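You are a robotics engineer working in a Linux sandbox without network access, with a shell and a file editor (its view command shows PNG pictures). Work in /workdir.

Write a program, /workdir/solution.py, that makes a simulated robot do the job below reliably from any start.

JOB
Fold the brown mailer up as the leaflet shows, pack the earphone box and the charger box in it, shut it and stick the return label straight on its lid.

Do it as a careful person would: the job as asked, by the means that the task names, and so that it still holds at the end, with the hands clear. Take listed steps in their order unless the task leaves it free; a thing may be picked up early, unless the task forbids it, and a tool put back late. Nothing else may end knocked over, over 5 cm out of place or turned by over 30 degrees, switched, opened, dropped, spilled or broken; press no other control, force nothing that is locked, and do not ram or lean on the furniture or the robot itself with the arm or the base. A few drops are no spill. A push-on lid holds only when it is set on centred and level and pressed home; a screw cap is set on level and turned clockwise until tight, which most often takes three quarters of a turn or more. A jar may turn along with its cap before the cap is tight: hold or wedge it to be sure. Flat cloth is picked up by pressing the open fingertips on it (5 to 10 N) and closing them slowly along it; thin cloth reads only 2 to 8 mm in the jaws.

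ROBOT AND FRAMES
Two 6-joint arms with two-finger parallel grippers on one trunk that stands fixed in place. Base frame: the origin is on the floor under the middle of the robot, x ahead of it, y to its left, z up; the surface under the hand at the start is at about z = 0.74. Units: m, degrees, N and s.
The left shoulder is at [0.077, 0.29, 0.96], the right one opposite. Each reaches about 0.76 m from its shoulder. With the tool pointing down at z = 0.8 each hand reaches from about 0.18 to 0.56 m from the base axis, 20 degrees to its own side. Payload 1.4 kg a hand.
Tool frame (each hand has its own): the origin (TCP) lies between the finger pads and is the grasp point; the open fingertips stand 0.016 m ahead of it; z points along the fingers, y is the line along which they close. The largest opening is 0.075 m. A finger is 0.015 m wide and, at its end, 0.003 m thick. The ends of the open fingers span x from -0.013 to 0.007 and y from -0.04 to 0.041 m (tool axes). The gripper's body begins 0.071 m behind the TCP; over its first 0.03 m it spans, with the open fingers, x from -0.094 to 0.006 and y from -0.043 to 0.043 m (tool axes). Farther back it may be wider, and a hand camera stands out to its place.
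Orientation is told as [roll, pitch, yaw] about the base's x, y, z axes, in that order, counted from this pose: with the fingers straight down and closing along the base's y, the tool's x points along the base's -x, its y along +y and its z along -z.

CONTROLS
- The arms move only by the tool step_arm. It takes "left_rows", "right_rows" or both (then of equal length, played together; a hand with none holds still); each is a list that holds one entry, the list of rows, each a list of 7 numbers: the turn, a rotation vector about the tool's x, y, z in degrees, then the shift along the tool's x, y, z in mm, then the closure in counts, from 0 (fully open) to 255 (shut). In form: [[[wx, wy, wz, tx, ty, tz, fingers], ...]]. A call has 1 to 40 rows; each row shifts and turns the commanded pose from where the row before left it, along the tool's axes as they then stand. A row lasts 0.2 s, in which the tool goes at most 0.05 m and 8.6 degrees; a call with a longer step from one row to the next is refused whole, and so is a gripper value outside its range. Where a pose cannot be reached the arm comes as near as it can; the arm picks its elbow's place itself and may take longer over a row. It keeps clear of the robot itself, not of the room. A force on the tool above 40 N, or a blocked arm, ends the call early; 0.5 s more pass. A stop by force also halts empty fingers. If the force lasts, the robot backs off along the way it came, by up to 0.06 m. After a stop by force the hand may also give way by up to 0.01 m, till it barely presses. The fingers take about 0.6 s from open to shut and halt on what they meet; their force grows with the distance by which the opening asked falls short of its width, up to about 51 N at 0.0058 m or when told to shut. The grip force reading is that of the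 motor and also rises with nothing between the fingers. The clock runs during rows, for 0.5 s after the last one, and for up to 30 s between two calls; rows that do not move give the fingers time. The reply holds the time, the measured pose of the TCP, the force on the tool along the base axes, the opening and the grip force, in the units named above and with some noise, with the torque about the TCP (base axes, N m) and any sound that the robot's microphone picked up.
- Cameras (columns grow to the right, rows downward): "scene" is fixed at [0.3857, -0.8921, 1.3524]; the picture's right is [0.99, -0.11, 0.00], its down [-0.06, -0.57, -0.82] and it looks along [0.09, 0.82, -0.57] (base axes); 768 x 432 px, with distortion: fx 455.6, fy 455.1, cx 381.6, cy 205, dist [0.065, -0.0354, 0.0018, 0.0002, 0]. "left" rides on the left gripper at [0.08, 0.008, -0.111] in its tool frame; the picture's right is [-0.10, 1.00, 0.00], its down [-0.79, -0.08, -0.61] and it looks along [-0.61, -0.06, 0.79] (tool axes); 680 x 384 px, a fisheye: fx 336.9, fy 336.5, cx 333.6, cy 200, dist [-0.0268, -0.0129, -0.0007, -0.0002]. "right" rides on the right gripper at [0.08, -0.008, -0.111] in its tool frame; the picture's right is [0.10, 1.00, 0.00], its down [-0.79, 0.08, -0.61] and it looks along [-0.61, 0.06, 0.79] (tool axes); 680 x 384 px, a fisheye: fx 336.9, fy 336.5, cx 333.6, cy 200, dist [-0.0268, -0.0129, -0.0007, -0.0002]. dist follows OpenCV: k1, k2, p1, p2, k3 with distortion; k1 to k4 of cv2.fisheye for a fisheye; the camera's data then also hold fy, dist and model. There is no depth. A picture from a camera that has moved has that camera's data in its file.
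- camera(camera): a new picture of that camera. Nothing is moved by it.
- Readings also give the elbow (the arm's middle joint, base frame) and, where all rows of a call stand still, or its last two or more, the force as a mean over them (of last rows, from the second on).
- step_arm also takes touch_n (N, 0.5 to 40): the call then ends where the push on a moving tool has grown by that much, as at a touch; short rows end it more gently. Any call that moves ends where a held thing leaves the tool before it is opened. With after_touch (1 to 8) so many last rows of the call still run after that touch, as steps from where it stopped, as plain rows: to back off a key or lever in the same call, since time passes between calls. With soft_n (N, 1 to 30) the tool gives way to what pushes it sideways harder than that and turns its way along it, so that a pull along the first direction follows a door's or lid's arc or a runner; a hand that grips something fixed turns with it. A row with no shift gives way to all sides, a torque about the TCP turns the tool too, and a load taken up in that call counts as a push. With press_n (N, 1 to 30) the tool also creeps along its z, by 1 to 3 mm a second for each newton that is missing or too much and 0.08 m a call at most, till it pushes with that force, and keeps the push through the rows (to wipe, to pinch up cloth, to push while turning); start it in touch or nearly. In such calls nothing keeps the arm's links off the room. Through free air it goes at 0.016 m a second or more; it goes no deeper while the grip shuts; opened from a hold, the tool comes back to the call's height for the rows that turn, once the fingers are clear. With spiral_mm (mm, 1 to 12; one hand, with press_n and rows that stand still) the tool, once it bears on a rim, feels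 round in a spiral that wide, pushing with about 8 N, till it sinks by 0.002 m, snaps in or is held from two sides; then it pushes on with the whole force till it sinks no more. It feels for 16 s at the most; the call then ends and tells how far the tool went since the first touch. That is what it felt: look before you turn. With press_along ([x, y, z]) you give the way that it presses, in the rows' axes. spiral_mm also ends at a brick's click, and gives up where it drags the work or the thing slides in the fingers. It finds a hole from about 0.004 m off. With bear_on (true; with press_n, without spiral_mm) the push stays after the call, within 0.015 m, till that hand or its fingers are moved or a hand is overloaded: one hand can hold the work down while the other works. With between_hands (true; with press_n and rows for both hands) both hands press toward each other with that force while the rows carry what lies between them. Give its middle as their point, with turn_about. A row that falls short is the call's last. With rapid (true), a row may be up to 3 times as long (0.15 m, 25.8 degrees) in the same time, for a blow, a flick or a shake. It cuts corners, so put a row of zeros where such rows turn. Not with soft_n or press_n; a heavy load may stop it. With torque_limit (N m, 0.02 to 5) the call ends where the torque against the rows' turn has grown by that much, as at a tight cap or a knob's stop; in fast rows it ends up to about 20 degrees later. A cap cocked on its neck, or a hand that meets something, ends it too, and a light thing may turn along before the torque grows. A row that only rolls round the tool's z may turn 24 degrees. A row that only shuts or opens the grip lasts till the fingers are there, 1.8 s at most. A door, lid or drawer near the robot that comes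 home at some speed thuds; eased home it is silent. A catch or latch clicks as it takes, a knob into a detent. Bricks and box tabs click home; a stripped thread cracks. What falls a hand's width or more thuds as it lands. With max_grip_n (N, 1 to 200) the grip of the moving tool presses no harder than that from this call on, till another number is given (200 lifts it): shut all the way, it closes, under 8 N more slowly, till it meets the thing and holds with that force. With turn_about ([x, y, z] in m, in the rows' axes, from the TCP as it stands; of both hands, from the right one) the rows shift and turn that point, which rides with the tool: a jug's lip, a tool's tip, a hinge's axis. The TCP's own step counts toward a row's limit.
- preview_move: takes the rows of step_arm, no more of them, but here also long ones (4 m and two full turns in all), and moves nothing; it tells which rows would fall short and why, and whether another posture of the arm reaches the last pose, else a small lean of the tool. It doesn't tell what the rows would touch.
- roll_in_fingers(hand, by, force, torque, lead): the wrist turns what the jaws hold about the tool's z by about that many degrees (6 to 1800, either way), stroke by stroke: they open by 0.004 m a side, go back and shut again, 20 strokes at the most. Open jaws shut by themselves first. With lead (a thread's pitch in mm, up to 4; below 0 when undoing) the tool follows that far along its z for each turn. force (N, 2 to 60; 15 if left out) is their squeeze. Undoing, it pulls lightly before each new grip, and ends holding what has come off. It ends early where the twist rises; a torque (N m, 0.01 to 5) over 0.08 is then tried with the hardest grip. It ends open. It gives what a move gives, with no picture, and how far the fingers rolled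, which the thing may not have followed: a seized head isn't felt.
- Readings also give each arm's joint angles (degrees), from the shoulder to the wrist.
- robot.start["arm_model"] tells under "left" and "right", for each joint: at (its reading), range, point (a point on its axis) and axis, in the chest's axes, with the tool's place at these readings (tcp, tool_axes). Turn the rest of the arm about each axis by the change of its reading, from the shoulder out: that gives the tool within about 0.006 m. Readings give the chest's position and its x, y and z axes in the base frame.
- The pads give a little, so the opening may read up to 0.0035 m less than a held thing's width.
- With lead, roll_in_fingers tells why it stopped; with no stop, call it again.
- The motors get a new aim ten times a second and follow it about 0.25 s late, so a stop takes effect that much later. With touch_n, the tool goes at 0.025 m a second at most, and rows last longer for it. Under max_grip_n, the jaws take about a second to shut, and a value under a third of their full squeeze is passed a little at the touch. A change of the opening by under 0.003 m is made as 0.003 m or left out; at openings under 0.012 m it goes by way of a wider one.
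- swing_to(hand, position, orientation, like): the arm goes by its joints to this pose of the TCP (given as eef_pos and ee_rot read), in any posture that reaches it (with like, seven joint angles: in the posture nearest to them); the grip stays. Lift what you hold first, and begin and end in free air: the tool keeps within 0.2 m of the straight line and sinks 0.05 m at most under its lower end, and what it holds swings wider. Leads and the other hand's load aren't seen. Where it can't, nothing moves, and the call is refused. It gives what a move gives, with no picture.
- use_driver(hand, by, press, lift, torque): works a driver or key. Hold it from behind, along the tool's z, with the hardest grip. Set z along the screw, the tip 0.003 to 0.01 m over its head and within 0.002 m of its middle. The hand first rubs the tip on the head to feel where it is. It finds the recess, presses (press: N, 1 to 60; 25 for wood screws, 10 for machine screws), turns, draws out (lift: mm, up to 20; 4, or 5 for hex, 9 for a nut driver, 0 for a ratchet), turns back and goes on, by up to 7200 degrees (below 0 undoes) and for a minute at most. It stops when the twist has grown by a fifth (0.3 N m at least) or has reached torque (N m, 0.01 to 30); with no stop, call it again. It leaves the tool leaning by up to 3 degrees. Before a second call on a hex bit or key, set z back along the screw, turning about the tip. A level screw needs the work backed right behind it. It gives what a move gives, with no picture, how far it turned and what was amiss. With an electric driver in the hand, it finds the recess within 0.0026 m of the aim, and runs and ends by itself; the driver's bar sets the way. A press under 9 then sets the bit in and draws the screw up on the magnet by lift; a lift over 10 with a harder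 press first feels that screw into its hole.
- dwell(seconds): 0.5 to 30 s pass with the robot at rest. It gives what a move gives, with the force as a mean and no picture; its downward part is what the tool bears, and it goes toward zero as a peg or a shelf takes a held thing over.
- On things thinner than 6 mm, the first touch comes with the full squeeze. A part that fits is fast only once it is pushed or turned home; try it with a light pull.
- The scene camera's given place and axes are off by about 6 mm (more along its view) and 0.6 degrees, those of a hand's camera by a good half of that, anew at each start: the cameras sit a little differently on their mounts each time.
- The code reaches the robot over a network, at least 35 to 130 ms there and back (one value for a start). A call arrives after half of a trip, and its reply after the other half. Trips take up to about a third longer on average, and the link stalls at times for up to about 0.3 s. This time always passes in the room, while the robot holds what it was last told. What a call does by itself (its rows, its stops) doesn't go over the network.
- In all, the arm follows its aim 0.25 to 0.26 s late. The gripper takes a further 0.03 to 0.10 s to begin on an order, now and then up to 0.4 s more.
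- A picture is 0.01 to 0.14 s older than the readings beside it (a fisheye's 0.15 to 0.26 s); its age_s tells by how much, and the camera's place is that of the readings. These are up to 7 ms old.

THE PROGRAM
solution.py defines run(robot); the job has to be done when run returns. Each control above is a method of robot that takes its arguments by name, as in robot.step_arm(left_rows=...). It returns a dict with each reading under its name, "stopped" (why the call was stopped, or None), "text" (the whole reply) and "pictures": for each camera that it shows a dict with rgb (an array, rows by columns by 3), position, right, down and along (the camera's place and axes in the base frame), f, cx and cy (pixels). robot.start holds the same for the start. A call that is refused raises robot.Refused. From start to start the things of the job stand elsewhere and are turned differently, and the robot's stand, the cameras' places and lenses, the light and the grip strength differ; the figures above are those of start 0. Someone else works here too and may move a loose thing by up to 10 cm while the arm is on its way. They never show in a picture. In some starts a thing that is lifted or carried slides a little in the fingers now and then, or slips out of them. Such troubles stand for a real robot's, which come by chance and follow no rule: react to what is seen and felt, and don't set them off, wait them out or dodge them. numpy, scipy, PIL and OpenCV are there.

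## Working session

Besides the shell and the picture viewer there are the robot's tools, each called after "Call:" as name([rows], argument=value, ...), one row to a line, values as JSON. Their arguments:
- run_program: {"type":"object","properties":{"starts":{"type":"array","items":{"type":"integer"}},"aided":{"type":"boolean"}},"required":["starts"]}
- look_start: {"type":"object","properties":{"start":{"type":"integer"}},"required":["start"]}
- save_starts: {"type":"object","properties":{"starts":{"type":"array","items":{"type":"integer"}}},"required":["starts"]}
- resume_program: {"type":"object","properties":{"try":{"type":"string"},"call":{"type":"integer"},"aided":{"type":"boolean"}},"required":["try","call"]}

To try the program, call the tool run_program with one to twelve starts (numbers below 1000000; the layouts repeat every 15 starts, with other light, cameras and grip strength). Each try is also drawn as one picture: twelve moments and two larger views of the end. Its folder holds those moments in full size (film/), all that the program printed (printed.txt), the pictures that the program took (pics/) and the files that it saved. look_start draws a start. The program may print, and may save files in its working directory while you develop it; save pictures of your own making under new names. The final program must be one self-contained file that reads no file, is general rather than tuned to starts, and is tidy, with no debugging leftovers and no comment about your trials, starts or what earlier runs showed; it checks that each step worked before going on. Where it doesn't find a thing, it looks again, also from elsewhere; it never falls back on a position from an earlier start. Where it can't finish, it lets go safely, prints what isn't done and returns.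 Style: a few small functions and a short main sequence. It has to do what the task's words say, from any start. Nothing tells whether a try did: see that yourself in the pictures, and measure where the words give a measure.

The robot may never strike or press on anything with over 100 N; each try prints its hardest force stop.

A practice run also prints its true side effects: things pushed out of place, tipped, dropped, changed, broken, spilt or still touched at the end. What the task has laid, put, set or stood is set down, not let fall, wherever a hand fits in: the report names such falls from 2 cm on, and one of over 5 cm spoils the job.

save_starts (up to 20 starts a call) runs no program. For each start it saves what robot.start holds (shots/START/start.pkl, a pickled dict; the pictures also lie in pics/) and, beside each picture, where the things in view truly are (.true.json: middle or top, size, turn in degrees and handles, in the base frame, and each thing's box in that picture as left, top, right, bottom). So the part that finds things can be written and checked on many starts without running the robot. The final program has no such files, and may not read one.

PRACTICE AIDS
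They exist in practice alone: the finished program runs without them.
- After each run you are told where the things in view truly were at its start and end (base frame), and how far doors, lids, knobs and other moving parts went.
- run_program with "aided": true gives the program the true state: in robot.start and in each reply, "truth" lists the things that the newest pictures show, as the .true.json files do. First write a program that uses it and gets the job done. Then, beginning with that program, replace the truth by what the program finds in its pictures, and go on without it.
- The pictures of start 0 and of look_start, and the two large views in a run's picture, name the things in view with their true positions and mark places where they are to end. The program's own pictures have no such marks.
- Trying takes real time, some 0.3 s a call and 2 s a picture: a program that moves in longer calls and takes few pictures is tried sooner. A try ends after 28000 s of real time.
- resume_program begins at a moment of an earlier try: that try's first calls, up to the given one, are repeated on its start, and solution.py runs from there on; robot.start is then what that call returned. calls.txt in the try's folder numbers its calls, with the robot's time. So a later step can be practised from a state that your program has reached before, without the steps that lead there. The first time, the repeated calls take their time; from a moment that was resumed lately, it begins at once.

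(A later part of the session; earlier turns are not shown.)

```bash
cd /workdir; sed -n 1,400p ops.py
```

```text
from plan import *

# ---------------------------------------------------------------- front wall, back wall and ears
HOLDS = {'left': (205, 35, 26), 'right': (150, 30, 14)}
PRIES = {'back': ((111, 120.5), 1, 64, 26, 8, 3.1), 'front': ((45, -123), -1, 66.5, 21, 3.5, 3.8)}
EARS = {'front': ((-55, 75, 28, -16), (-25, 75, 28, -22), (-6, 75, 28, -26), (20, 75, 35, -24), (50, 75, 44, -16),
                  (80, 60, 44, 16), (105, 60, 44, 18), (130, 60, 42, 24), (158, 60, 35, 24)),
        'back': ((-40, -20, 4, 45), (-10, -20, -10, 48), (20, -30, -10, 48), (50, -40, -8, 42),
                 (80, -45, -5, 40), (105, -45, 0, 40), (130, -45, 6, 40), (158, -45, 8, 40))}


def on_side(hand, z, force=0):
    """The waypoint of both open fingertips on the blank's flat side."""
    x, pitch, _ = HOLDS[hand.side]
    return hand.at(x, 0, z, 90, pitch, push=(0, 0, -force))


def hold(job, hand):
    """Presses the blank to the table, unless the hand does so already."""
    if not hand.push.any():
        may_tip = job.again and job.angles.get('back', 0) < 50
        job.sight(hand, on_side(hand, 90), loose={'base': (0, 18), 'back': (0, 18)} if may_tip else None, grip=OPEN)
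        job.go(hand, *[on_side(hand, z, f) for z, f in ((25, 0), (14, 0), (9, 0), (5, 0), (3, 1), (3, 2), (3, 4), (3, HOLDS[hand.side][2]))], speed=20, give=.135)
        job.angles['back'] = job.angles.get('back', 0) + job.angles.pop('base', 0)


def let_go(job, hand, rise=70):
    job.go(hand, hand.shifted(0, 0, 0), hand.shifted(0, 0, rise))


def prying(hand, wall, z=0, angle=0, down=0, twist=0, beyond=None):
    """The waypoint of a hand with one fingertip in a wall's crease and the other at its cut edge, or wide open and some mm beyond it."""
    edge, side, width, *_ = PRIES[wall]
    way, span = np.array([0, side, 0]), width if beyond is None else 75
    return hand.at(*((*edge, 3 + z) - way * (span - (beyond or 0))), yaw=90, lean=-side * angle, finger=-side * span / 2,
                   push=(0, 0, -down), twist=np.cross(way, (0, 0, twist)))


def grip_wall(job, wall, beyond):
    """Stands the fingers astride a flat wall, shares the push between them and grips; gives the hand's dip and its push."""
    def at(z=0, **how):
        return prying(hand, wall, z, -dip, **how)

    hand, (_, side, width, press, _, dip) = job.right, PRIES[wall]
    job.sight(hand, at(105, beyond=beyond), at(45, beyond=beyond), grip=OPEN)
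    job.go(hand, at(12, beyond=beyond))
    job.look(hand, reaches=(8, 5, 4, 4))
    while press > 13 and hand.room(hand.bent(*at(down=press, twist=-.2))) < -4:
        press -= 2
    job.go(hand, *[at(z, down=f, twist=t, beyond=beyond) for z, f, t in ((8, 0, 0), (5, 0, 0), (2, 0, 0), (0, 2, -.07), (0, 4, -.2))])
    job.go(hand, *[at(down=4, twist=-.2)] * 2, grip=counts(width), max_grip_n=200)
    for _ in range(4):
        job.go(hand, *[at(down=press, twist=-.2)] * 2)
        on_edge = side * hand.box[:3, 0] @ hand.torque / (press * width * MM / 2) + .4
        job.note('dip %.1f on edge %.2f' % (dip, on_edge - .4), press, hand.tip(side * width / 2), hand.tip(-side * width / 2), hand.box[:3, :3].T @ hand.force)  #dev
        if abs(on_edge) < .35:
            break
        dip -= .4 * on_edge
    job.go(hand, hand.stay(), hand.stay(), grip=SHUT, max_grip_n=min(12, .6 * press))
    job.tell(hand, 'edge', side * hand.opening * 500)  #dev
    return dip, press


def is_up(job, wall):
    job.sight(job.right, job.right.at(130, 0, 110, 70, 20), loose={wall: (16, 2, 45, 80) if job.again else (16, 2)})
    return job.angles[wall] > 9


def pry(job, wall):
    """Grips a flat wall between its crease and its edge and tips the hand over, till the wall stays clear of the table."""
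    def at(z=0, angle=0, **how):
        return prying(hand, wall, z, angle - dip, **how)

    hand, (_, side, width, _, beyond, _) = job.right, PRIES[wall]
    hold(job, job.left)
    if job.again and is_up(job, wall):
        return
    for _ in range(3):
        dip, press = grip_wall(job, wall, beyond)
        short, light = width - hand.opening / MM, min(press, 18)
        if short > 7:
            beyond += 2.5 if short > 14 else -2.5
            job.go(hand, at(), at(), at(40), grip=OPEN)
            continue
        job.go(hand, *[at(0, a, down=np.interp(a, [10, 35], [press, light]), twist=.33 * min(1, a / 15)) for a in range(5, 51, 5)], spin=6)
        job.tell(hand, 'top', side * hand.opening * 500)  #dev
        job.go(hand, *[at(0, a, down=light, twist=.33 * (a - 28) / 25) for a in range(48, 27, -5)], spin=6)
        job.go(hand, at(0, 28, down=9), grip=counts(width + 5))
        job.go(hand, at(0, 28), at(60, 23))
        if is_up(job, wall):
            return
    raise Failed(f'the {wall} wall does not come up')


def on_wall(hand, wall, angle, load=0., out=0., down=0, pitch=16):
    """The waypoint of a finger that hooks a wall (the back wall by a wing, first with this pitch) and pushes it over the base."""
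    u, n = arc(angle)
    if wall == 'back':
        way, rim, r, slope, bite = 1, 164, np.interp(angle, [90, 110, 130], [144, 105, 57]), 90 + np.interp(angle, [25, 90, 120], [pitch, pitch / 2 - 8, 0]), 2 + pitch / 13
        x, turned = np.interp(angle, [90, 115], [90, 45]), dict(pitch=slope - 90, lean=np.interp(angle, [60, 120, 140], [28, 38, 25]))
    else:
        way, rim, r, slope, bite = -1, 67, np.interp(angle, [15, 40, 85, 110], [54, 50, 50, 57]), 90, 4
        x, turned = -20, dict(yaw=90, pitch=15, finger=-37.5)
    y, z = (56.5, 1.5) + rim * u - (rim - r) * arc(max(angle, slope))[0] - np.interp(angle, [40, 90], [0, 2]) * n + (out, 0)
    force = load * .26 / (r * MM) * n - np.interp(angle, [45, 90], [bite, 0]) * u * (out == 0) - (0, down)
    return hand.at(x, way * y, z, push=(0, way * force[0], force[1]), **turned)


def fold_wall(job, wall, gap, force, pitch=16):
    """Pushes a wall far over the base, so that it stands about upright when it has sprung back."""
    def at(angle, load=0., **how):
        return on_wall(hand, wall, angle, load, pitch=pitch, **how)

    hand, first, last, rest = job.right, job.angles[wall], 146, 81
    job.go(hand, raised(at(first, out=gap), 35), at(first, out=gap), at(first, out=gap / 2), at(first), at(first), speed=25, max_grip_n=200)
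    job.tell(hand, 'bite', -37.5 * (hand.grip == OPEN))  #dev
    job.go(hand, *[at(a, min(1, (a - first) / (14 + .6 * first))) for a in np.arange(first + 4, last, 6)], at(last, 1), *[at(last, 1, down=10)] * 2, speed=20)
    level = hand.tip()[2]
    job.note('level %.0f' % level)  #dev
    require(level > 13, f'the {wall} wall has slipped off the finger')
    with contextlib.suppress(Stopped):
        for down in range(13, force + 1, 3):
            sunk = level - hand.tip()[2] - .3 * (down - 13)
            job.go(hand, *[at(last + np.clip(sunk, 0, 9) + 3, 1, down=down)] * 2)
    job.tell(hand, 'over %d %.1f' % (down, sunk), -37.5 * (hand.grip == OPEN)); job.ang('', ('left',))  #dev
    job.go(hand, *[at(a, min(1, (a - rest) / 20), out=.1) for a in np.linspace(last, rest, 8)], at(rest, out=12), raised(at(rest, out=12), 60), speed=25)
    job.angles.update({wall: rest, **{f'{side} {wall} ear': -30 if wall == 'front' else -8 for side in HOLDS}})


def fold_front(job):
    hand = job.right
    pry(job, 'front') if job.again else hold(job, job.left)
    job.sight(hand, hand.at(40, -90, 110, 90, 15), loose={'front': 4}, grip=OPEN)
    if job.angles['front'] < 76:
        fold_wall(job, 'front', 7, 31)
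    job.sight(hand, hand.at(120, -20, 130, 70, 20), loose={'front': (81, 55, 25), 'right front ear': 15, 'left front ear': 15})
    require(job.angles['front'] > 68, 'the front wall does not stand')


def fold_back(job):
    def hook(pitch):
        return on_wall(hand, 'back', job.angles['back'], out=10, pitch=pitch)

    hand = job.right
    pry(job, 'back') if job.again else hold(job, job.left)
    job.sight(hand, hand.at(120, 50, 130), hand.at(150, 160, 100, 0, 25, 20), loose={'back': 4}, grip=SHUT)
    pitch = next((pitch for pitch in (16, 21, 26, 31) if hand.room(raised(hook(pitch), 45)[0]) > 10), 36)
    job.note('hook pitch', pitch)  #dev
    if job.angles['back'] < 68:
        job.go(hand, raised(hook(pitch), 45), max_grip_n=200)
        job.look(hand, {'back': 4})
        fold_wall(job, 'back', 10, 13, pitch)
    job.sight(hand, hand.at(220, 80, 185, 0, 18, 20), hand.at(230, 0, 150, 65, 30), hand.at(190, 0, 100, 75, 30), loose={'back': (78, 55, 25), 'lid': 3, 'front': 4})
    require(job.angles['back'] > 62, 'the back wall does not stand')


def on_ear(hand, end, angle, force=0., out=0, up=0):
    """The waypoint of a fingertip that pushes an ear low down, where its wall is hardly loaded."""
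    way, table, (u, n) = (1 if end == 'back' else -1), np.array(EARS[end]), arc(angle)
    x, y = 38 * u - 5 * n
    turned = [np.interp(angle, table[:, 0], column) for column in table.T[1:]]
    return hand.at(90 + x + out, way * (58.5 - y), 10 + up, *turned, push=(force * n[0], -way * force * n[1], 0))


def fold_ears(job, side):
    """Sweeps both ears of a side far in, while the other hand holds the blank."""
    hand, holder = job.hands if side == 'left' else job.hands[::-1]
    if side == 'right':
        shift_for(job, ear_work(job), BEARING, 16)
    hold(job, holder)
    if hand.push.any():
        let_go(job, hand)
    job.sight(hand, hand.at(190, 0, 100, 75, 30), loose={'back': 6, 'front': 4})
    for end in ('back', 'front'):
        def at(angle, force=0., **how):
            return on_ear(hand, end, angle, force, **how)

        first, aside = EARS[end][0][0], 40 * (end == 'back')
        job.go(hand, at(first, out=10 + aside, up=100 - aside), at(first, out=aside, up=40 - aside / 4), at(first), grip=SHUT, speed=35, spin=7, max_grip_n=200)
        job.go(hand, *[at(a, np.interp(a, [-15, 15], [0, 2])) for a in np.linspace(first, 158, 15)], at(158, 2), spin=6)
        job.ang('ear', (hand.side,))  #dev
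        job.go(hand, *[at(a, np.interp(a, [90, 158], [0, 1.8])) for a in (140, 120, 100, 80)], at(80, out=20, up=10), at(80, out=50, up=70), spin=7)
        job.angles[f'{side} {end} ear'] = 80
    ears = {f'{side} {end} ear': (80, 0) for end in EARS}
    job.sight(hand, hand.at(190, 0, 120, 75, 30), loose={'back': (68, 52), 'front': 6, **dict.fromkeys(ears, 8)})
    job.ang('ears', (hand.side,))  #dev


# ---------------------------------------------------------------- side walls

def on_front(hand, wall=90, up=0, down=0):
    """The waypoint of a pinch on the front wall from above."""
    box = hand.box @ pose(p=(0, 0, up * MM)) @ hinged(rx(90 - wall), (0, -56.5, 1.5))
    return hand.at(50, -56.5, 36, 90, 30, push=(0, 0, -down), box=box)


def square_front(job):
    """Pinches the front wall and sets it upright."""
    hand = job.right
    job.sight(hand, on_front(hand, 85, up=70), loose={'back': 8, 'front': 8}, grip=counts(44))
    wall = job.angles['front']
    job.go(hand, on_front(hand, wall, up=40), on_front(hand, wall), on_front(hand, wall), max_grip_n=200)
    job.go(hand, *[hand.stay()] * 4, grip=SHUT)
    job.go(hand, on_front(hand, wall, down=4), *[on_front(hand, 93, down=6)] * 2, on_front(hand))
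    job.go(hand, on_front(hand), on_front(hand), on_front(hand, up=80), grip=counts(44))
    job.angles['front'] = 89


def on_lid(hand, wall=90, out=0, down=0, upright=False):
    """The waypoint of a pinch on the lid from the side."""
    y, z = (56.5, 1.5) + 134 * arc(wall)[0]
    return hand.at(77 + out, y, z + .3 * out, 90, 52, push=(0, 0, -down), roll=0 if upright else wall - 90)


def take_lid(job, hand):
    """Pinches the lid and stands the back wall up by it."""
    job.sight(hand, hand.at(190, 10, 160, 72, 42), on_lid(hand, job.angles['back'], 75, upright=True), loose={'back': 8, 'front': 4}, grip=OPEN)
    wall = job.angles['back']
    job.go(hand, *[on_lid(hand, wall + 3, out, upright=True) for out in (65, 0)], max_grip_n=200)
    job.go(hand, *[on_lid(hand, a) for a in np.linspace((wall + 84) / 2, 84, 5)], grip=SHUT)
    job.tell(hand, 'pinch')  #dev
    require(hand.opening > MM, 'the lid is not held')
    job.angles['back'] = 84


def rising(hand, outer, bend, load=0., out=0, opening=0):
    """The waypoint of a finger that pushes on the inner wall, for these angles of the side's creases."""
    u, n = arc(outer + bend)
    x, z = (93.3, 1.5) + 70.4 * arc(outer)[0] + 67 * u - 22 * arc(max(outer + bend, 56))[0] - 1.5 * n + (out, 0)
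    return hand.at(x, -6, z + out / 8, 0, 35, 45 - .7 * out, -3 - opening / 2, (load * n[0], 0, load * n[1]))


def astride(hand, z, opening, lean=0, inward=0., down=0., out=0):
    """The waypoint of a hand whose outer fingertip lies on the upright side wall."""
    return hand.at(95 + out, -6, z, 0, 35, lean, opening / 2, (-inward, 0, -down))


def tilted(hand, waypoint, tilt, up):
    """The waypoint of a hand that holds the mailer, tilted about the hand's own side and lifted."""
    lifted = pose(p=(0, 0, up * MM)) @ hinged(ry(-hand.sign * tilt), (-hand.sign * 95, 0, 0))
    return hand.box @ lifted @ inv(hand.box) @ waypoint[0], FREE


def raise_side(job, hand, holder, pressed):
    """Lifts the mailer, to a better spot if need be, sets its side down on a finger and pushes that side upright."""
    job.sight(hand, hand.at(250, -6, 105, 0, 35, 45), loose={'back': 4, hand.side + ' outer': (0, 45) if job.again else 2}, grip=SHUT)
    spot, gain = best_pose(job, side_work(job, hand), job.outline(), BEARING[:4], job.box, BOXES)
    aside = spot @ inv(job.box) if gain > 7 else np.eye(4)
    held, pressed = (aside @ holder.goal, FREE), (aside @ pressed[0], pressed[1])
    job.place(aside @ job.box)
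    job.landing = holder, held
    job.move({hand: [rising(hand, 9, 11, out=35)], holder: [tilted(holder, held, 4, 52)]}, speed=15, spin=3, max_grip_n=200)
    job.ang('tilt', (hand.side,))  #dev
    job.go(hand, rising(hand, 9, 11, out=10), *[rising(hand, 9, 11)] * 2)
    job.move({hand: [rising(hand, 9, 11, f) for f in (0, 0, .5, 1, 1.5)], holder: [tilted(holder, held, t, 13 * t) for t in (3, 2, 1, 0)] + [pressed]})
    job.landing = None
    job.go(hand, *[rising(hand, a, 18, 2.2) for a in (15, 24, 33, 42)], speed=20)
    job.tell(hand, 'half', -3); job.ang('', (hand.side,))  #dev
    job.go(hand, *[rising(hand, a, 18, f, opening=width) for a, f, width in (
        (46, 2.3, 25), (50, 2.3, 50), (55, 2.4, 64), (64, 2.4, 64), (73, 2.4, 64), (82, 2.4, 64), (90, 2.4, 64))], speed=20, grip=counts(64))
    job.go(hand, rising(hand, 91, 32, 3, opening=64), rising(hand, 91, 45, 3, opening=64), astride(hand, 55, 64, 45, 3, 1), speed=14)
    job.tell(hand, 'span', 32); job.ang('', (hand.side,))  #dev


def raise_rolled_side(job, hand, holder, pressed):
    """Pushes a side upright whose inner wall has been rolled over before."""
    job.go(holder, pressed)
    job.sight(hand, astride(hand, 130, 75, 45, out=70), loose={hand.side + ' outer': (50, 88)}, grip=OPEN)
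    job.go(hand, *[astride(hand, z, 75, 60, inward, out=out) for z, out, inward in ((80, 65, 0), (38, 60, 0), (38, 25, 1), (45, 3, 3))], speed=15, max_grip_n=200)
    job.go(hand, astride(hand, 55, 64, 45, 3, 1), grip=counts(64))


def latch_side(job, hand):
    """Rolls the inner wall over the ears, squeezes the two layers together and drags the tabs down into their slots."""
    names = [f'{hand.side} {name}' for name in ('outer', 'top', 'inner', 'front ear', 'back ear')]
    job.heard = ''
    for z, opening, lean, down in ((55, 64, 30, 2.5), (54, 64, 15, 2.5), (50, 58, 4, 2.5), (42, 50, 0, 2.5), (30, 42, 0, 2), (20, 36, 0, 1), (20, 26, 0, 0), (20, 16, 0, -1)):
        job.go(hand, *[astride(hand, z, opening, lean, 1.5 * (z > 25), down)] * 2, grip=counts(opening))
        if opening in (50, 26): job.tell(hand, 'astride', opening / 2); job.ang('', (hand.side,))  #dev
    job.go(hand, *[astride(hand, 22, 9, down=-1)] * 3, grip=SHUT, max_grip_n=200)
    job.tell(hand, 'squeeze', 5); job.ang('', (hand.side,))  #dev
    require(hand.opening > .0065, f'the {hand.side} side has not rolled over')
    job.angles.update(zip(names, (50, 50, 80, 88, 88)))
    job.go(hand, *[astride(hand, 22, 9)] * 3, max_grip_n=9)
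    for down in (11.5, 15, 18.5, 22, 24):
        if job.heard.count('click') < 2:
            with contextlib.suppress(Stopped):
                job.go(hand, astride(hand, 20, 9, down=down), give=.17)
            job.tell(hand, 'press', 5); job.ang('', (hand.side,))  #dev
    job.go(hand, astride(hand, 20, 9))
    require(job.heard.count('click') > 1, f'the {hand.side} tabs have not clicked home')
    job.angles.update(zip(names, (90, 81, 99, 90, 90)))


def grip_side(job, hand):
    """Grips a finished side wall, unless the hand does so already."""
    if hand.grip != SHUT:
        job.sight(hand, hand.at(200, -6, 150, 0, 35, 30), astride(hand, 110, 24, 10), grip=counts(24))
        job.go(hand, astride(hand, 80, 24), astride(hand, 32, 24), astride(hand, 32, 24), speed=20)
        job.go(hand, *[astride(hand, 32, 9)] * 3, grip=SHUT, max_grip_n=200)
    require(5 < hand.opening / MM < 13, 'the side wall is not held')


def leave_side(job, hand):
    z = hand.tip(0, hand.goal)[2]
    job.go(hand, astride(hand, z, 24), astride(hand, z, 24), astride(hand, 110, 24, 10), hand.at(210, -6, 140, 0, 35, 30), grip=counts(24), max_grip_n=200)


def fold_left_side(job):
    left, right = job.hands
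    for hand in job.hands:
        if hand.push.any():
            let_go(job, hand, 100)
    job.go(left, left.home(), **FAST)
    if 'left inner' not in job.angles:
        shift_for(job, side_work(job, left, right), BEARING[:4], 8)
    square_front(job)
    take_lid(job, right)
    (raise_rolled_side if 'left inner' in job.angles else raise_side)(job, left, right, on_lid(right, 84, down=8))
    job.go(right, on_lid(right, 92, down=8))
    latch_side(job, left)
    job.angles['back'] = 89
    job.go(left, astride(left, 20, 16), astride(left, 32, 16), grip=counts(20), max_grip_n=200)
    job.go(left, *[astride(left, 32, 9)] * 3, grip=SHUT)
    job.go(right, on_lid(right, 86))
    job.go(right, on_lid(right, 86), on_lid(right, 86, 75, upright=True), right.at(220, 0, 130, 45, 35, 20), grip=counts(40))


def fold_right_side(job):
    left, right = job.hands
    grip_side(job, left)
    (raise_rolled_side if 'right inner' in job.angles else raise_side)(job, right, left, astride(left, 32, 9, down=8))
    latch_side(job, right)
    job.angles.update(front=89, back=90)
    leave_side(job, right)
    job.go(left, astride(left, 32, 9))


# ---------------------------------------------------------------- packing
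SLOTS = {'earphone box': -31, 'charger box': 31}


def bring_round(job):
    """Carries the open mailer by its side wall to where it can be packed and shut."""
    left, right = job.hands
    grip_side(job, left)
    job.sight(right, right.at(210, -6, 140, 0, 35, 30), loose={'lid': 3})
    job.go(right, right.home(), **FAST)
    target, _ = best_pose(job, closing_work(job), job.outline(), BEARING[:4], CLOSING, BOXES)
    here, there = left.stay(), (target @ inv(job.box) @ left.goal, FREE)
    job.landing = left, here
    job.go(left, raised(here, 0), raised(here, 30), raised(there, 30), raised(there, 8), there, speed=15, spin=3, max_grip_n=30)
    job.landing = None
    job.place(target)
    leave_side(job, left)
    job.sight(left, left.stay(), loose={'lid': 3})
    job.closing = target
    require(not strayed(job), 'the mailer has not come round')


def strayed(job):
    return np.linalg.norm(apply(job.box, BEARING[:4]) - apply(job.closing, BEARING[:4]), axis=1).max() > .05


def find_at(job, hand, name, height):
    """The score and the pose of a small box near the fingers whose underside is this many mm over the table."""
    picture, tip = job.view(hand), apply(hand.now, (0, 0, .016))[:2]
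    return find({**picture, 'pose': pose(p=(0, 0, -height * MM)) @ picture['pose']}, name, (tip - .1, tip + .1))


def pack(job, name):
    hand, things, x = job.left, job.site.things, SLOTS[name]
    if strayed(job):
        bring_round(job)
    for _ in range(5):
        ends = np.array([things[name], things[name] @ pose(rz(180))])
        costs = grasp_cost(job, name, ends, PACKING)
        things[name] = ends[costs.argmin()]
        job.note('pack', name, costs ** .5, things[name][:2, 3] / MM, round(heading(things[name])))  #dev
        if costs.min() > HARD:
            park(job, name, np.zeros((0, 3)))
        elif take_box(job, hand, name, PACKING):
            break
    require(job.carried, f'the {name} could not be taken')
    job.go(hand, on_box(hand, things[name], PACKING, 15))
    travel(job, *[on_box(hand, hand.box, PACKING, 100, 0, x, y) for y in (-22, -5)], speed=28)
    job.sight(hand, hand.stay(), loose={'lid': 3})
    slot = hand.box @ pose(p=hand.flip @ (x, 8, 0) * MM)
    score, seen = find_at(job, hand, name, 97)
    slip = inv(hand.now @ inv(on_box(hand, np.eye(4), PACKING, 100)[0])) @ seen
    job.note('in hand', name, '%.2f' % score, slip[:3, 3] / MM, '%.1f' % wrap(heading(slip), 180), job.whereis(name), job.where())  #dev
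    require(hand.opening > .03, f'the {name} has slipped out')
    if score > SURE[name]:
        slot = slot @ pose(p=(0, np.clip(-slip[1, 3], -.006, .004), 0))
    require(set_down(job, hand, name, lambda z, down: on_box(hand, slot, PACKING, z, down), 3), f'the {name} has slipped out')
    score, seen = find_at(job, hand, name, 3)
    middle = (inv(hand.box) @ seen)[:2, 3] / MM
    job.note('packed', name, '%.2f' % score, middle, job.whereis(name), job.where())  #dev
    require(score > .3 and (np.abs(middle) < (70, 45)).all(), f'the {name} does not lie in the mailer')
    job.go(hand, on_box(hand, hand.box, PACKING, 115, 0, x, -20))
```

```bash
cd /workdir; sed -n 400,720p ops.py
```

```text
    job.go(hand, on_box(hand, hand.box, PACKING, 115, 0, x, -20))
    job.done.add(name)


# ---------------------------------------------------------------- shutting

def fork(hand, x, y, z, push=(0, 0, 0), opening=55, yaw=90):
    """The waypoint of the front finger of a hand that reaches in from the side."""
    return hand.at(x, y, z, yaw, 70, finger=-opening / 2, push=push)


def hold_lid(job, hand):
    """Pinches the upright lid from the side, unless the hand does so already."""
    if hand.grip != SHUT:
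        job.sight(hand, hand.at(200, 20, 160, 60, 45), fork(hand, 160, 29, 130), loose={'lid': 3}, grip=counts(55))
        job.go(hand, fork(hand, 140, 29, 116), fork(hand, 58, 29, 116), max_grip_n=200)
        job.go(hand, *[fork(hand, 58, 55, 116, opening=3)] * 4, grip=SHUT)
    require(hand.opening > MM, 'the lid is not held')


def on_flap(hand, angle, load=0., out=0):
    u, n = arc(angle)
    up, forward = 49 * u - 3 * n
    return fork(hand, 55 + out, 56.5 - forward + np.interp(angle, [30, 90], [4, 0]), 178.5 + up, (0, -load * (n[1] + .15), load * n[0]))


def fold_flap(job):
    holder, hand = job.hands
    if strayed(job):
        bring_round(job)
    hold_lid(job, holder)
    job.sight(hand, hand.at(200, 0, 170, 70, 40), loose={'lid': 3}, grip=counts(55))
    job.go(hand, fork(hand, 160, 20, 200))
    job.look(hand, {'lid': 3})
    job.go(hand, on_flap(hand, -25, out=70), on_flap(hand, -25), on_flap(hand, -5), max_grip_n=200)
    job.insist(hand, [on_flap(hand, a, np.interp(a, [0, 20], [1, 5])) for a in (5, 15, 25, 40, 55, 70, 85, 100, 113, 125, 134)], holder)
    job.ang('flap', ('right',))  #dev
    job.relax()
    job.move({hand: [on_flap(hand, a, f, out) for a, f, out in ((125, 2, 0), (110, 1, 0), (90, 0, 0), (65, 0, 0), (65, 0, 60))], holder: [holder.stay()]})
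    job.sight(hand, fork(hand, 170, 30, 150), loose={'lid': 3, 'flap': (66, 40, 10)})
    require(job.angles['flap'] > 48, 'the flap does not stay folded')


def on_wing(hand, angle, load=0., up=0):
    u, n = arc(angle)
    x, forward = 42 * u - 3 * n
    return fork(hand, 86 + x, 56.5 - forward + np.interp(angle, [30, 90], [4, 0]), 116 + up, (load * n[0], -load * n[1], 0), yaw=np.interp(angle, [-5, 25], [78, 90]))


def fold_wing(job, hand, holder):
    """Sweeps a wing round and pinches it flat on the lid, so that it stands square when it has sprung back."""
    job.go(hand, on_wing(hand, -25, up=65), on_wing(hand, -25), on_wing(hand, -5), grip=counts(55), max_grip_n=200)
    job.insist(hand, [on_wing(hand, a, np.interp(a, [0, 20], [1, 4])) for a in (5, 15, 30, 45, 60, 75, 90, 105, 120, 132, 132)], holder)
    job.go(hand, *[fork(hand, 57, 36, 116, (-2, 2, 0), 30)] * 2, grip=counts(30))
    job.relax()
    hand.grip = SHUT
    job.move({hand: [fork(hand, 57, 53, 116, opening=6)] * 4, holder: [holder.stay()]})
    job.tell(hand, 'flat'); job.ang('flat', (hand.side,))  #dev
    require(4 < hand.opening / MM < 8, f'the {hand.side} wing is not folded flat')
    job.angles[hand.side + ' wing'] = 172


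def fold_wings(job):
    left, right = job.hands
    hold_lid(job, left)
    job.sight(right, fork(right, 170, 30, 150), loose={'lid': 3, 'flap': 6}, grip=counts(55))
    fold_wing(job, right, left)
    job.go(left, fork(left, 58, 36, 116, opening=40), fork(left, 150, 36, 125, opening=40), grip=counts(40))
    job.sight(left, fork(left, 170, 30, 150), loose={'lid': 3})
    fold_wing(job, left, right)
    for hand in (right, left):
        job.go(hand, *[fork(hand, 57, 36, 116, opening=30)] * 2, grip=counts(30), max_grip_n=200)
        job.go(hand, *[on_wing(hand, a) for a in (132, 120, 105, 90, 75)], fork(hand, 140, 15, 125), grip=counts(55), speed=12)
        job.angles[hand.side + ' wing'] = 100
    job.sight(left, left.at(200, 0, 160, 90, 45), loose={'lid': 3, 'flap': 10, 'left wing': 8, 'right wing': 8}, grip=OPEN)


def on_corner(hand, lid, flap, spare=0, down=0, up=0):
    """The waypoint and the opening of a hand with one fingertip on the flap and one on the lid's back, or spare mm short of it."""
    (u, n), (v, m), roll = arc(lid), arc(lid + flap), max(-8, lid + flap / 2 - 90)
    front = 110 * u + 34 * v - 1.5 * m
    opening = (front @ n + 1.5) / np.cos(np.radians(roll - lid)) + spare
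    return hand.at(8, 56.5 - front[1], 68.5 + front[0] + up, 90, 20, finger=-opening / 2, push=(0, 0, -down), roll=roll), opening


def on_top(hand, lid, down=0, roll=0, opening=60):
    """The waypoint of the rear fingertip on the lid."""
    u, n = arc(lid)
    up, forward = 77 * u - 1.5 * n
    return hand.at(8, 56.5 - forward, 68.5 + up, 90, 20, finger=opening / 2, push=(0, 0, -down), roll=roll)


def lead_flap(job):
    """Pushes the flap down on the wings, and tips the lid over with both between the fingers till the flap is behind the front wall."""
    watcher, hand = job.hands
    job.sight(hand, hand.at(150, 20, 200, 90, 50), hand.at(100, 20, 230, 90, 40), loose={'lid': 3, 'flap': 5}, grip=counts(50))
    job.go(hand, hand.at(30, 50, 240, 90, 20), max_grip_n=200)
    job.look(hand, {'lid': 3, 'flap': 3})
    start, rest = job.angles['lid'], job.angles['flap']

    def press(lid, flap, **how):
        lid = max(start, lid)
        return on_corner(hand, lid, flap, 50 - on_corner(hand, lid, flap)[1], **how)[0]

    def tip_over(lids):
        for lid in lids:
            waypoint, opening = on_corner(hand, max(start, lid), 115, down=np.interp(lid, [14, 45], [6, 3.5]))
            job.go(hand, waypoint, waypoint, grip=counts(opening))
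            job.tell(hand, 'corner %.0f' % lid, -opening / 2); job.ang('', ('left',))  #dev

    job.go(hand, *[press(0, rest, up=up) for up in (35, 10, 3)])
    job.go(hand, *[press(a, b, down=f) for a, b, f in ((0, rest, .5), (3, 80, 2.5), (5, 92, 4), (6, 102, 5), (7, 110, 6), (7, 110, 6))], speed=8)
    tip_over((8, 17, 26, 36, 46))
    job.angles.update(lid=max(start, 46), flap=112)
    require(job.watch(watcher, {'lid': 8, 'flap': 8}) and job.angles['flap'] > 104, 'the flap is not held in')
    tip_over(np.array([54, 61, 68]) + np.clip(46 - job.angles['lid'], -5, 12))
    job.go(hand, on_top(hand, 70, 4, 22, 44), grip=counts(44))
    job.go(hand, on_top(hand, 72, 4, 8, 52), grip=counts(52))
    job.angles.update(lid=72, flap=100)


def shut_lid(job):
    """Leads the flap in and presses the lid home."""
    watcher, hand = job.hands
    job.sight(watcher, watcher.at(200, 0, 160, 90, 45), loose={'lid': (0, 20, 40, 60, 80), 'flap': (65, 95)}, grip=OPEN)
    if job.angles['lid'] < 62:
        lead_flap(job)
    else:
        job.sight(hand, hand.at(150, 20, 180, 90, 40), loose={'lid': 3}, grip=counts(60))
        job.go(hand, *[raised(on_top(hand, job.angles['lid']), up) for up in (60, 20, 5)])
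    job.ang('pushed', ('left',))  #dev
    job.go(hand, *[on_top(hand, lid, down) for lid, down in ((76, 4), (82, 5), (87, 7), (90, 10), (90, 14), (90, 14))], grip=counts(60), speed=12)
    job.tell(hand, 'home', 30)  #dev
    home = hand.tip(30)[2] < 74
    let_go(job, hand)
    job.angles.update({'flap': 88, 'left wing': 90, 'right wing': 90})
    job.sight(hand, hand.at(170, 0, 150, 80, 40), loose={'lid': (91, 72, 54, 36)})
    job.ang('shut', ('left',))  #dev
    require(home and job.angles['lid'] > 78, 'the lid does not stay shut')
    job.angles['lid'] = 91


# ---------------------------------------------------------------- the label
PEELING = ((-32, 85), (-36, 100), (-40, 120), (-45, 145), (-60, 175))
LAYING = ((-20, 130), (-22, 115), (-26, 100), (-30, 85), (-30, 78), (-30, 78))
DABS = ((-14, 7), (14, 7), (14, 21), (-14, 21), (-14, 35), (14, 35), (14, -7), (-14, -7), (-14, -21), (14, -21), (14, -35), (-14, -35))


def on_label(grasp, place, pitch, y, z, down=0, opening=0):
    """The waypoint of a pinch on the label's near end; with an opening, that of the finger on its printed face.

    The grasp is the hand, the side on which its camera lies, and its slant in the plane of the label."""
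    hand, side, slant = grasp
    return hand.at(6 * side, y, z, 90 * side, slant * side, -pitch * side, side * opening / 2, (0, 0, -down), box=place)


def label_spot(hand):
    return hand.box @ pose(p=(.02, .002, 0))


def label_grasp(job):
    """The grasp and the pitch that best reach both the label and the lid."""
    def cost(option):
        (hand, _, slant), pitch = grasp, _ = option
        taking = np.array([on_label(grasp, job.site.things['label'], pitch, *p)[0] for p in ((-70, 140), (-55, 75), (-29, 75), *PEELING)])
        laying = np.array([on_label(grasp, label_spot(hand), *p)[0] for p in ((45, -20, 185), (45, -30, 78), (-8, -30, 70), (-8, -13, 110))])
        points = spread(taking, hand_points(30))
        clear = np.minimum(job.site.clearance(points, feeder=False), outside(job.box, points, *STANDING[0]))
        return lack(hand.room(taking), 14) + lack(hand.room(laying), 14) + lack(clear.ravel(), 15) + abs(pitch - 55) + slant

    best = min([((hand, side, slant), pitch) for hand in job.hands[::-1] for side in (1, -1) for slant in (0, 12, 24) for pitch in (35, 45, 55, 65)], key=cost)
    job.note('label grasp', best[0][0].side, best[0][1:], best[1], 'cost %.0f' % cost(best) ** .5)  #dev
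    return best


def take_label(job):
    """Pinches the label's free end and peels it off the feeder."""
    def at(y, z):
        return on_label(job.grasp, job.site.things['label'], pitch, y, z)

    job.grasp, pitch = label_grasp(job)
    hand = job.grasp[0]
    job.move({h: [raised(h.stay(), 50), h.home() if h is hand else h.home(.47)] for h in job.hands}, **FAST)
    job.go(hand, at(-90, 200), at(-70, 140), grip=counts(30), max_grip_n=200, **FAST)
    if find_again(job, hand, 'label') is None:
        job.go(hand, raised(hand.stay(), 60), hand.home(), **FAST)
        search(job, 'label')
        raise Failed('the label has moved')
    job.go(hand, at(-62, 85), at(-55, 75), speed=15)
    job.insist(hand, [at(y, 75) for y in (-55, -55, -42, -29, -29)], speed=8)
    job.tell(hand, 'at label'); job.note(apply(inv(job.site.things['label']) @ hand.now, (0, 0, .016)) / MM)  #dev
    job.go(hand, *[at(-29, 75)] * 4, grip=SHUT, max_grip_n=15)
    job.relax()
    job.go(hand, *[at(y, z) for y, z in PEELING], speed=8)
    require(find_again(job, hand, 'label') is None, 'the label has stayed on the feeder')


def stick_label(job):
    """Lays the label on the lid, and pins it with one finger while the other lets go of its glue."""
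    def at(*how):
        return on_label(job.grasp, label_spot(hand), *how)

    hand = job.grasp[0]
    job.go(hand, at(45, -20, 185), grip=SHUT, speed=20)
    job.sight(hand, at(45, -20, 150))
    job.go(hand, *[at(45, y, z) for y, z in LAYING], speed=8)
    job.go(hand, *[at(pitch, -30, z, f) for pitch, z, f in ((25, 75, 0), (10, 72, 0), (3, 70, 2), (3, 70, 5))], speed=8, spin=4)
    job.ang('pinned', (hand.side,)); job.note(job.whereis('label'), job.where())  #dev
    for pitch, opening in ((-3, 10), (-8, 25), (-8, 45), (-8, 52)):
        job.go(hand, *[at(pitch, -30 + opening / 3, 70, 5, opening)] * 2, grip=counts(opening), max_grip_n=200)
    job.go(hand, *[at(-8, -13, z, 0, 52) for z in (70, 110)], speed=15)


def find_stuck(job, hand):
    """The score and the pose of the label on the lid."""
    job.sight(hand, hand.lifted(150), hand.at(90, 0, 150, 90, 20), grip=OPEN)
    picture, middle = job.view(hand), hand.box[:2, 3]
    score, seen = find({**picture, 'pose': pose(p=(0, 0, 6 * MM)) @ picture['pose']}, 'stuck label', (middle - .08, middle + .08))
    job.note('stuck %.2f' % score, (inv(hand.box) @ seen)[:2, 3] / MM, '%.1f' % heading(inv(hand.box) @ seen), job.whereis('label'), job.where())  #dev
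    return score, inv(hand.box) @ seen


def smooth_label(job):
    """Presses the label down all over, from its middle to its ends, and sees that it lies flat and straight."""
    hand = job.right
    job.go(job.left, job.left.lifted(150), job.left.home(), **FAST)
    score, seen = find_stuck(job, hand)
    require(score > .4, 'the label is not on the lid')
    x0, y0 = seen[:2, 3] / MM
    dabs = [hand.at(x0 + x, np.clip(y0 + y, -46, 46), z, 90, 15, push=(0, 0, -down))
            for x, y in DABS for z, down in ((76, 0), (70, 3), (70, 7), (70, 7), (72, 0), (76, 0))]
    job.go(hand, raised(dabs[0], 45), raised(dabs[0], 8), *dabs, grip=SHUT, max_grip_n=200)
    score, seen = find_stuck(job, hand)
    job.go(hand, hand.home(), **FAST)
    require(score > .7 and abs(wrap(heading(seen), 180)) < 8, 'the label does not lie flat and straight')


# ---------------------------------------------------------------- laying the work out
BEARING = np.r_[rectangle(186, 113), [(-205, 37, 0), (-205, -37, 0), (150, 37, 0), (150, -37, 0), (111, 56, 0)]] * MM
CLOSING = on_table(.385, -.06, -98)
SIDE_SPOTS = np.array([(side * x, y, 0) for side in (-1, 1) for x, y in ((215, -10), (190, -10), (155, -30))]) * MM
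FLAT_SPOTS = np.array([(0, y, 0) for y in (-90, 0, 90, 180, 265)] + [(side * x, y, 0) for side in (-1, 1) for x, y in ((190, 0), (125, 0), (60, 180), (60, -90))]) * MM


def wall_work(job):
    """The main waypoints, hand by hand, of folding the front wall and the back wall."""
    left, right = job.hands
    return ([(left, [on_side(left, 90), on_side(left, 3)])]
            + [(right, [prying(right, wall, 45, beyond=6), prying(right, wall, down=14), prying(right, wall, 0, 48)]) for wall in PRIES]
            + [(right, [on_wall(right, wall, 16, out=25 if wall == 'back' else 10, pitch=28)] + [on_wall(right, wall, a) for a in (50, 90, 120, 150)])
               for wall in PRIES])


def ear_work(job):
    """The main waypoints of turning the ears in."""
    return ([(hand, [on_side(hand, 90), on_side(hand, 3)]) for hand in job.hands]
            + [(hand, [on_ear(hand, end, EARS[end][0][0], out=40 * (end == 'back'), up=30)] + [on_ear(hand, end, a) for a, *_ in EARS[end][1::2]])
               for hand in job.hands for end in EARS])


def side_work(job, *hands):
    """The main waypoints of folding these hands' side walls."""
    left, right = job.hands
    holding = (right, [on_front(right, 93), on_lid(right, 84), tilted(right, on_lid(right, 84), 4, 45)]) if left in hands else (left, [astride(left, 32, 9, down=8)])
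    return [holding] + [(hand, [rising(hand, 9, 11, out=35), rising(hand, 9, 11), rising(hand, 42, 18), rising(hand, 90, 18, opening=64), astride(hand, 55, 64, 45),
                                astride(hand, 20, 20), astride(hand, 20, 9, down=11)]) for hand in hands]


def closing_work(job):
    """The main waypoints of packing, shutting and labelling."""
    left, right = job.hands
    return ([(left, [astride(left, 32, 9), astride(left, 110, 24, 10)]),
             (left, [on_box(left, left.box, PACKING, z, 0, x, y) for x in SLOTS.values() for z, y in ((100, -22), (6, 8))]),
             (right, [on_flap(right, -25, out=70)] + [on_flap(right, a) for a in (-25, 55, 134)]),
             (right, [on_corner(right, lid, flap)[0] for lid, flap in ((0, 65), (8, 115), (70, 115))] + [on_top(right, 90)])]
            + [(hand, [fork(hand, 160, 29, 130), on_wing(hand, -25), on_wing(hand, 90), fork(hand, 57, 53, 116, opening=6)]) for hand in job.hands])


def shift_for(job, work, bearing, worth):
    """Slides the mailer by its flat sides to where this work is best done, if that gains enough."""
    target, gain = best_pose(job, work, job.outline(), bearing, job.box, BOXES)
    if gain > worth:
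        for hand in job.hands:
            if hand.push.any():
                let_go(job, hand, 100)
            job.go(hand, hand.home(), **FAST)
        slide(job, np.array([blend(job.box, target, t) for t in np.linspace(0, 1, 9)]), SIDE_SPOTS)
        job.go(job.left, job.left.home(), **FAST)


def clear_way(job, points, mailer):
    """Parks the small boxes that lie in the way of these points."""
    low = points[points[:, 2] < TABLE + .035] * (1, 1, 0) + (0, 0, TABLE)
    for name in sorted(BOXES, key=lambda name: -job.site.things[name][1, 3]):
        gap = job.site.clearance(low, [name], False, False).min()
        job.note('gap', name, round(gap))  #dev
        if gap < 12:
            park(job, name, low, mailer)
    travel(job, job.left.home())


def lay_out(job):
    """Clears the small boxes away and slides the blank to where both hands reach all its creases."""
    walls, sides, base = wall_work(job) + ear_work(job), side_work(job, *job.hands), RIM[np.abs(RIM[:, 1]) < .06][::2]
    first, _ = best_pose(job, walls, RIM[::2], BEARING, on_table(.38, -.18, -92))
    second, _ = best_pose(job, sides, base, BEARING[:4], first)
    third, _ = best_pose(job, closing_work(job), BEARING[:4], BEARING[:4], CLOSING)
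    passed = spread(slide_path(job, first), RIM[::2])[2:]
    clear_way(job, np.concatenate([*passed, apply(first, swept(walls)), apply(second, np.r_[swept(sides), base]), apply(third, RIM[OWNER == 0])]), third)
    job.sight(job.right, job.right.over(apply(job.box, (0, .05, 0)), 170))
    slide(job, slide_path(job, first), FLAT_SPOTS)
```

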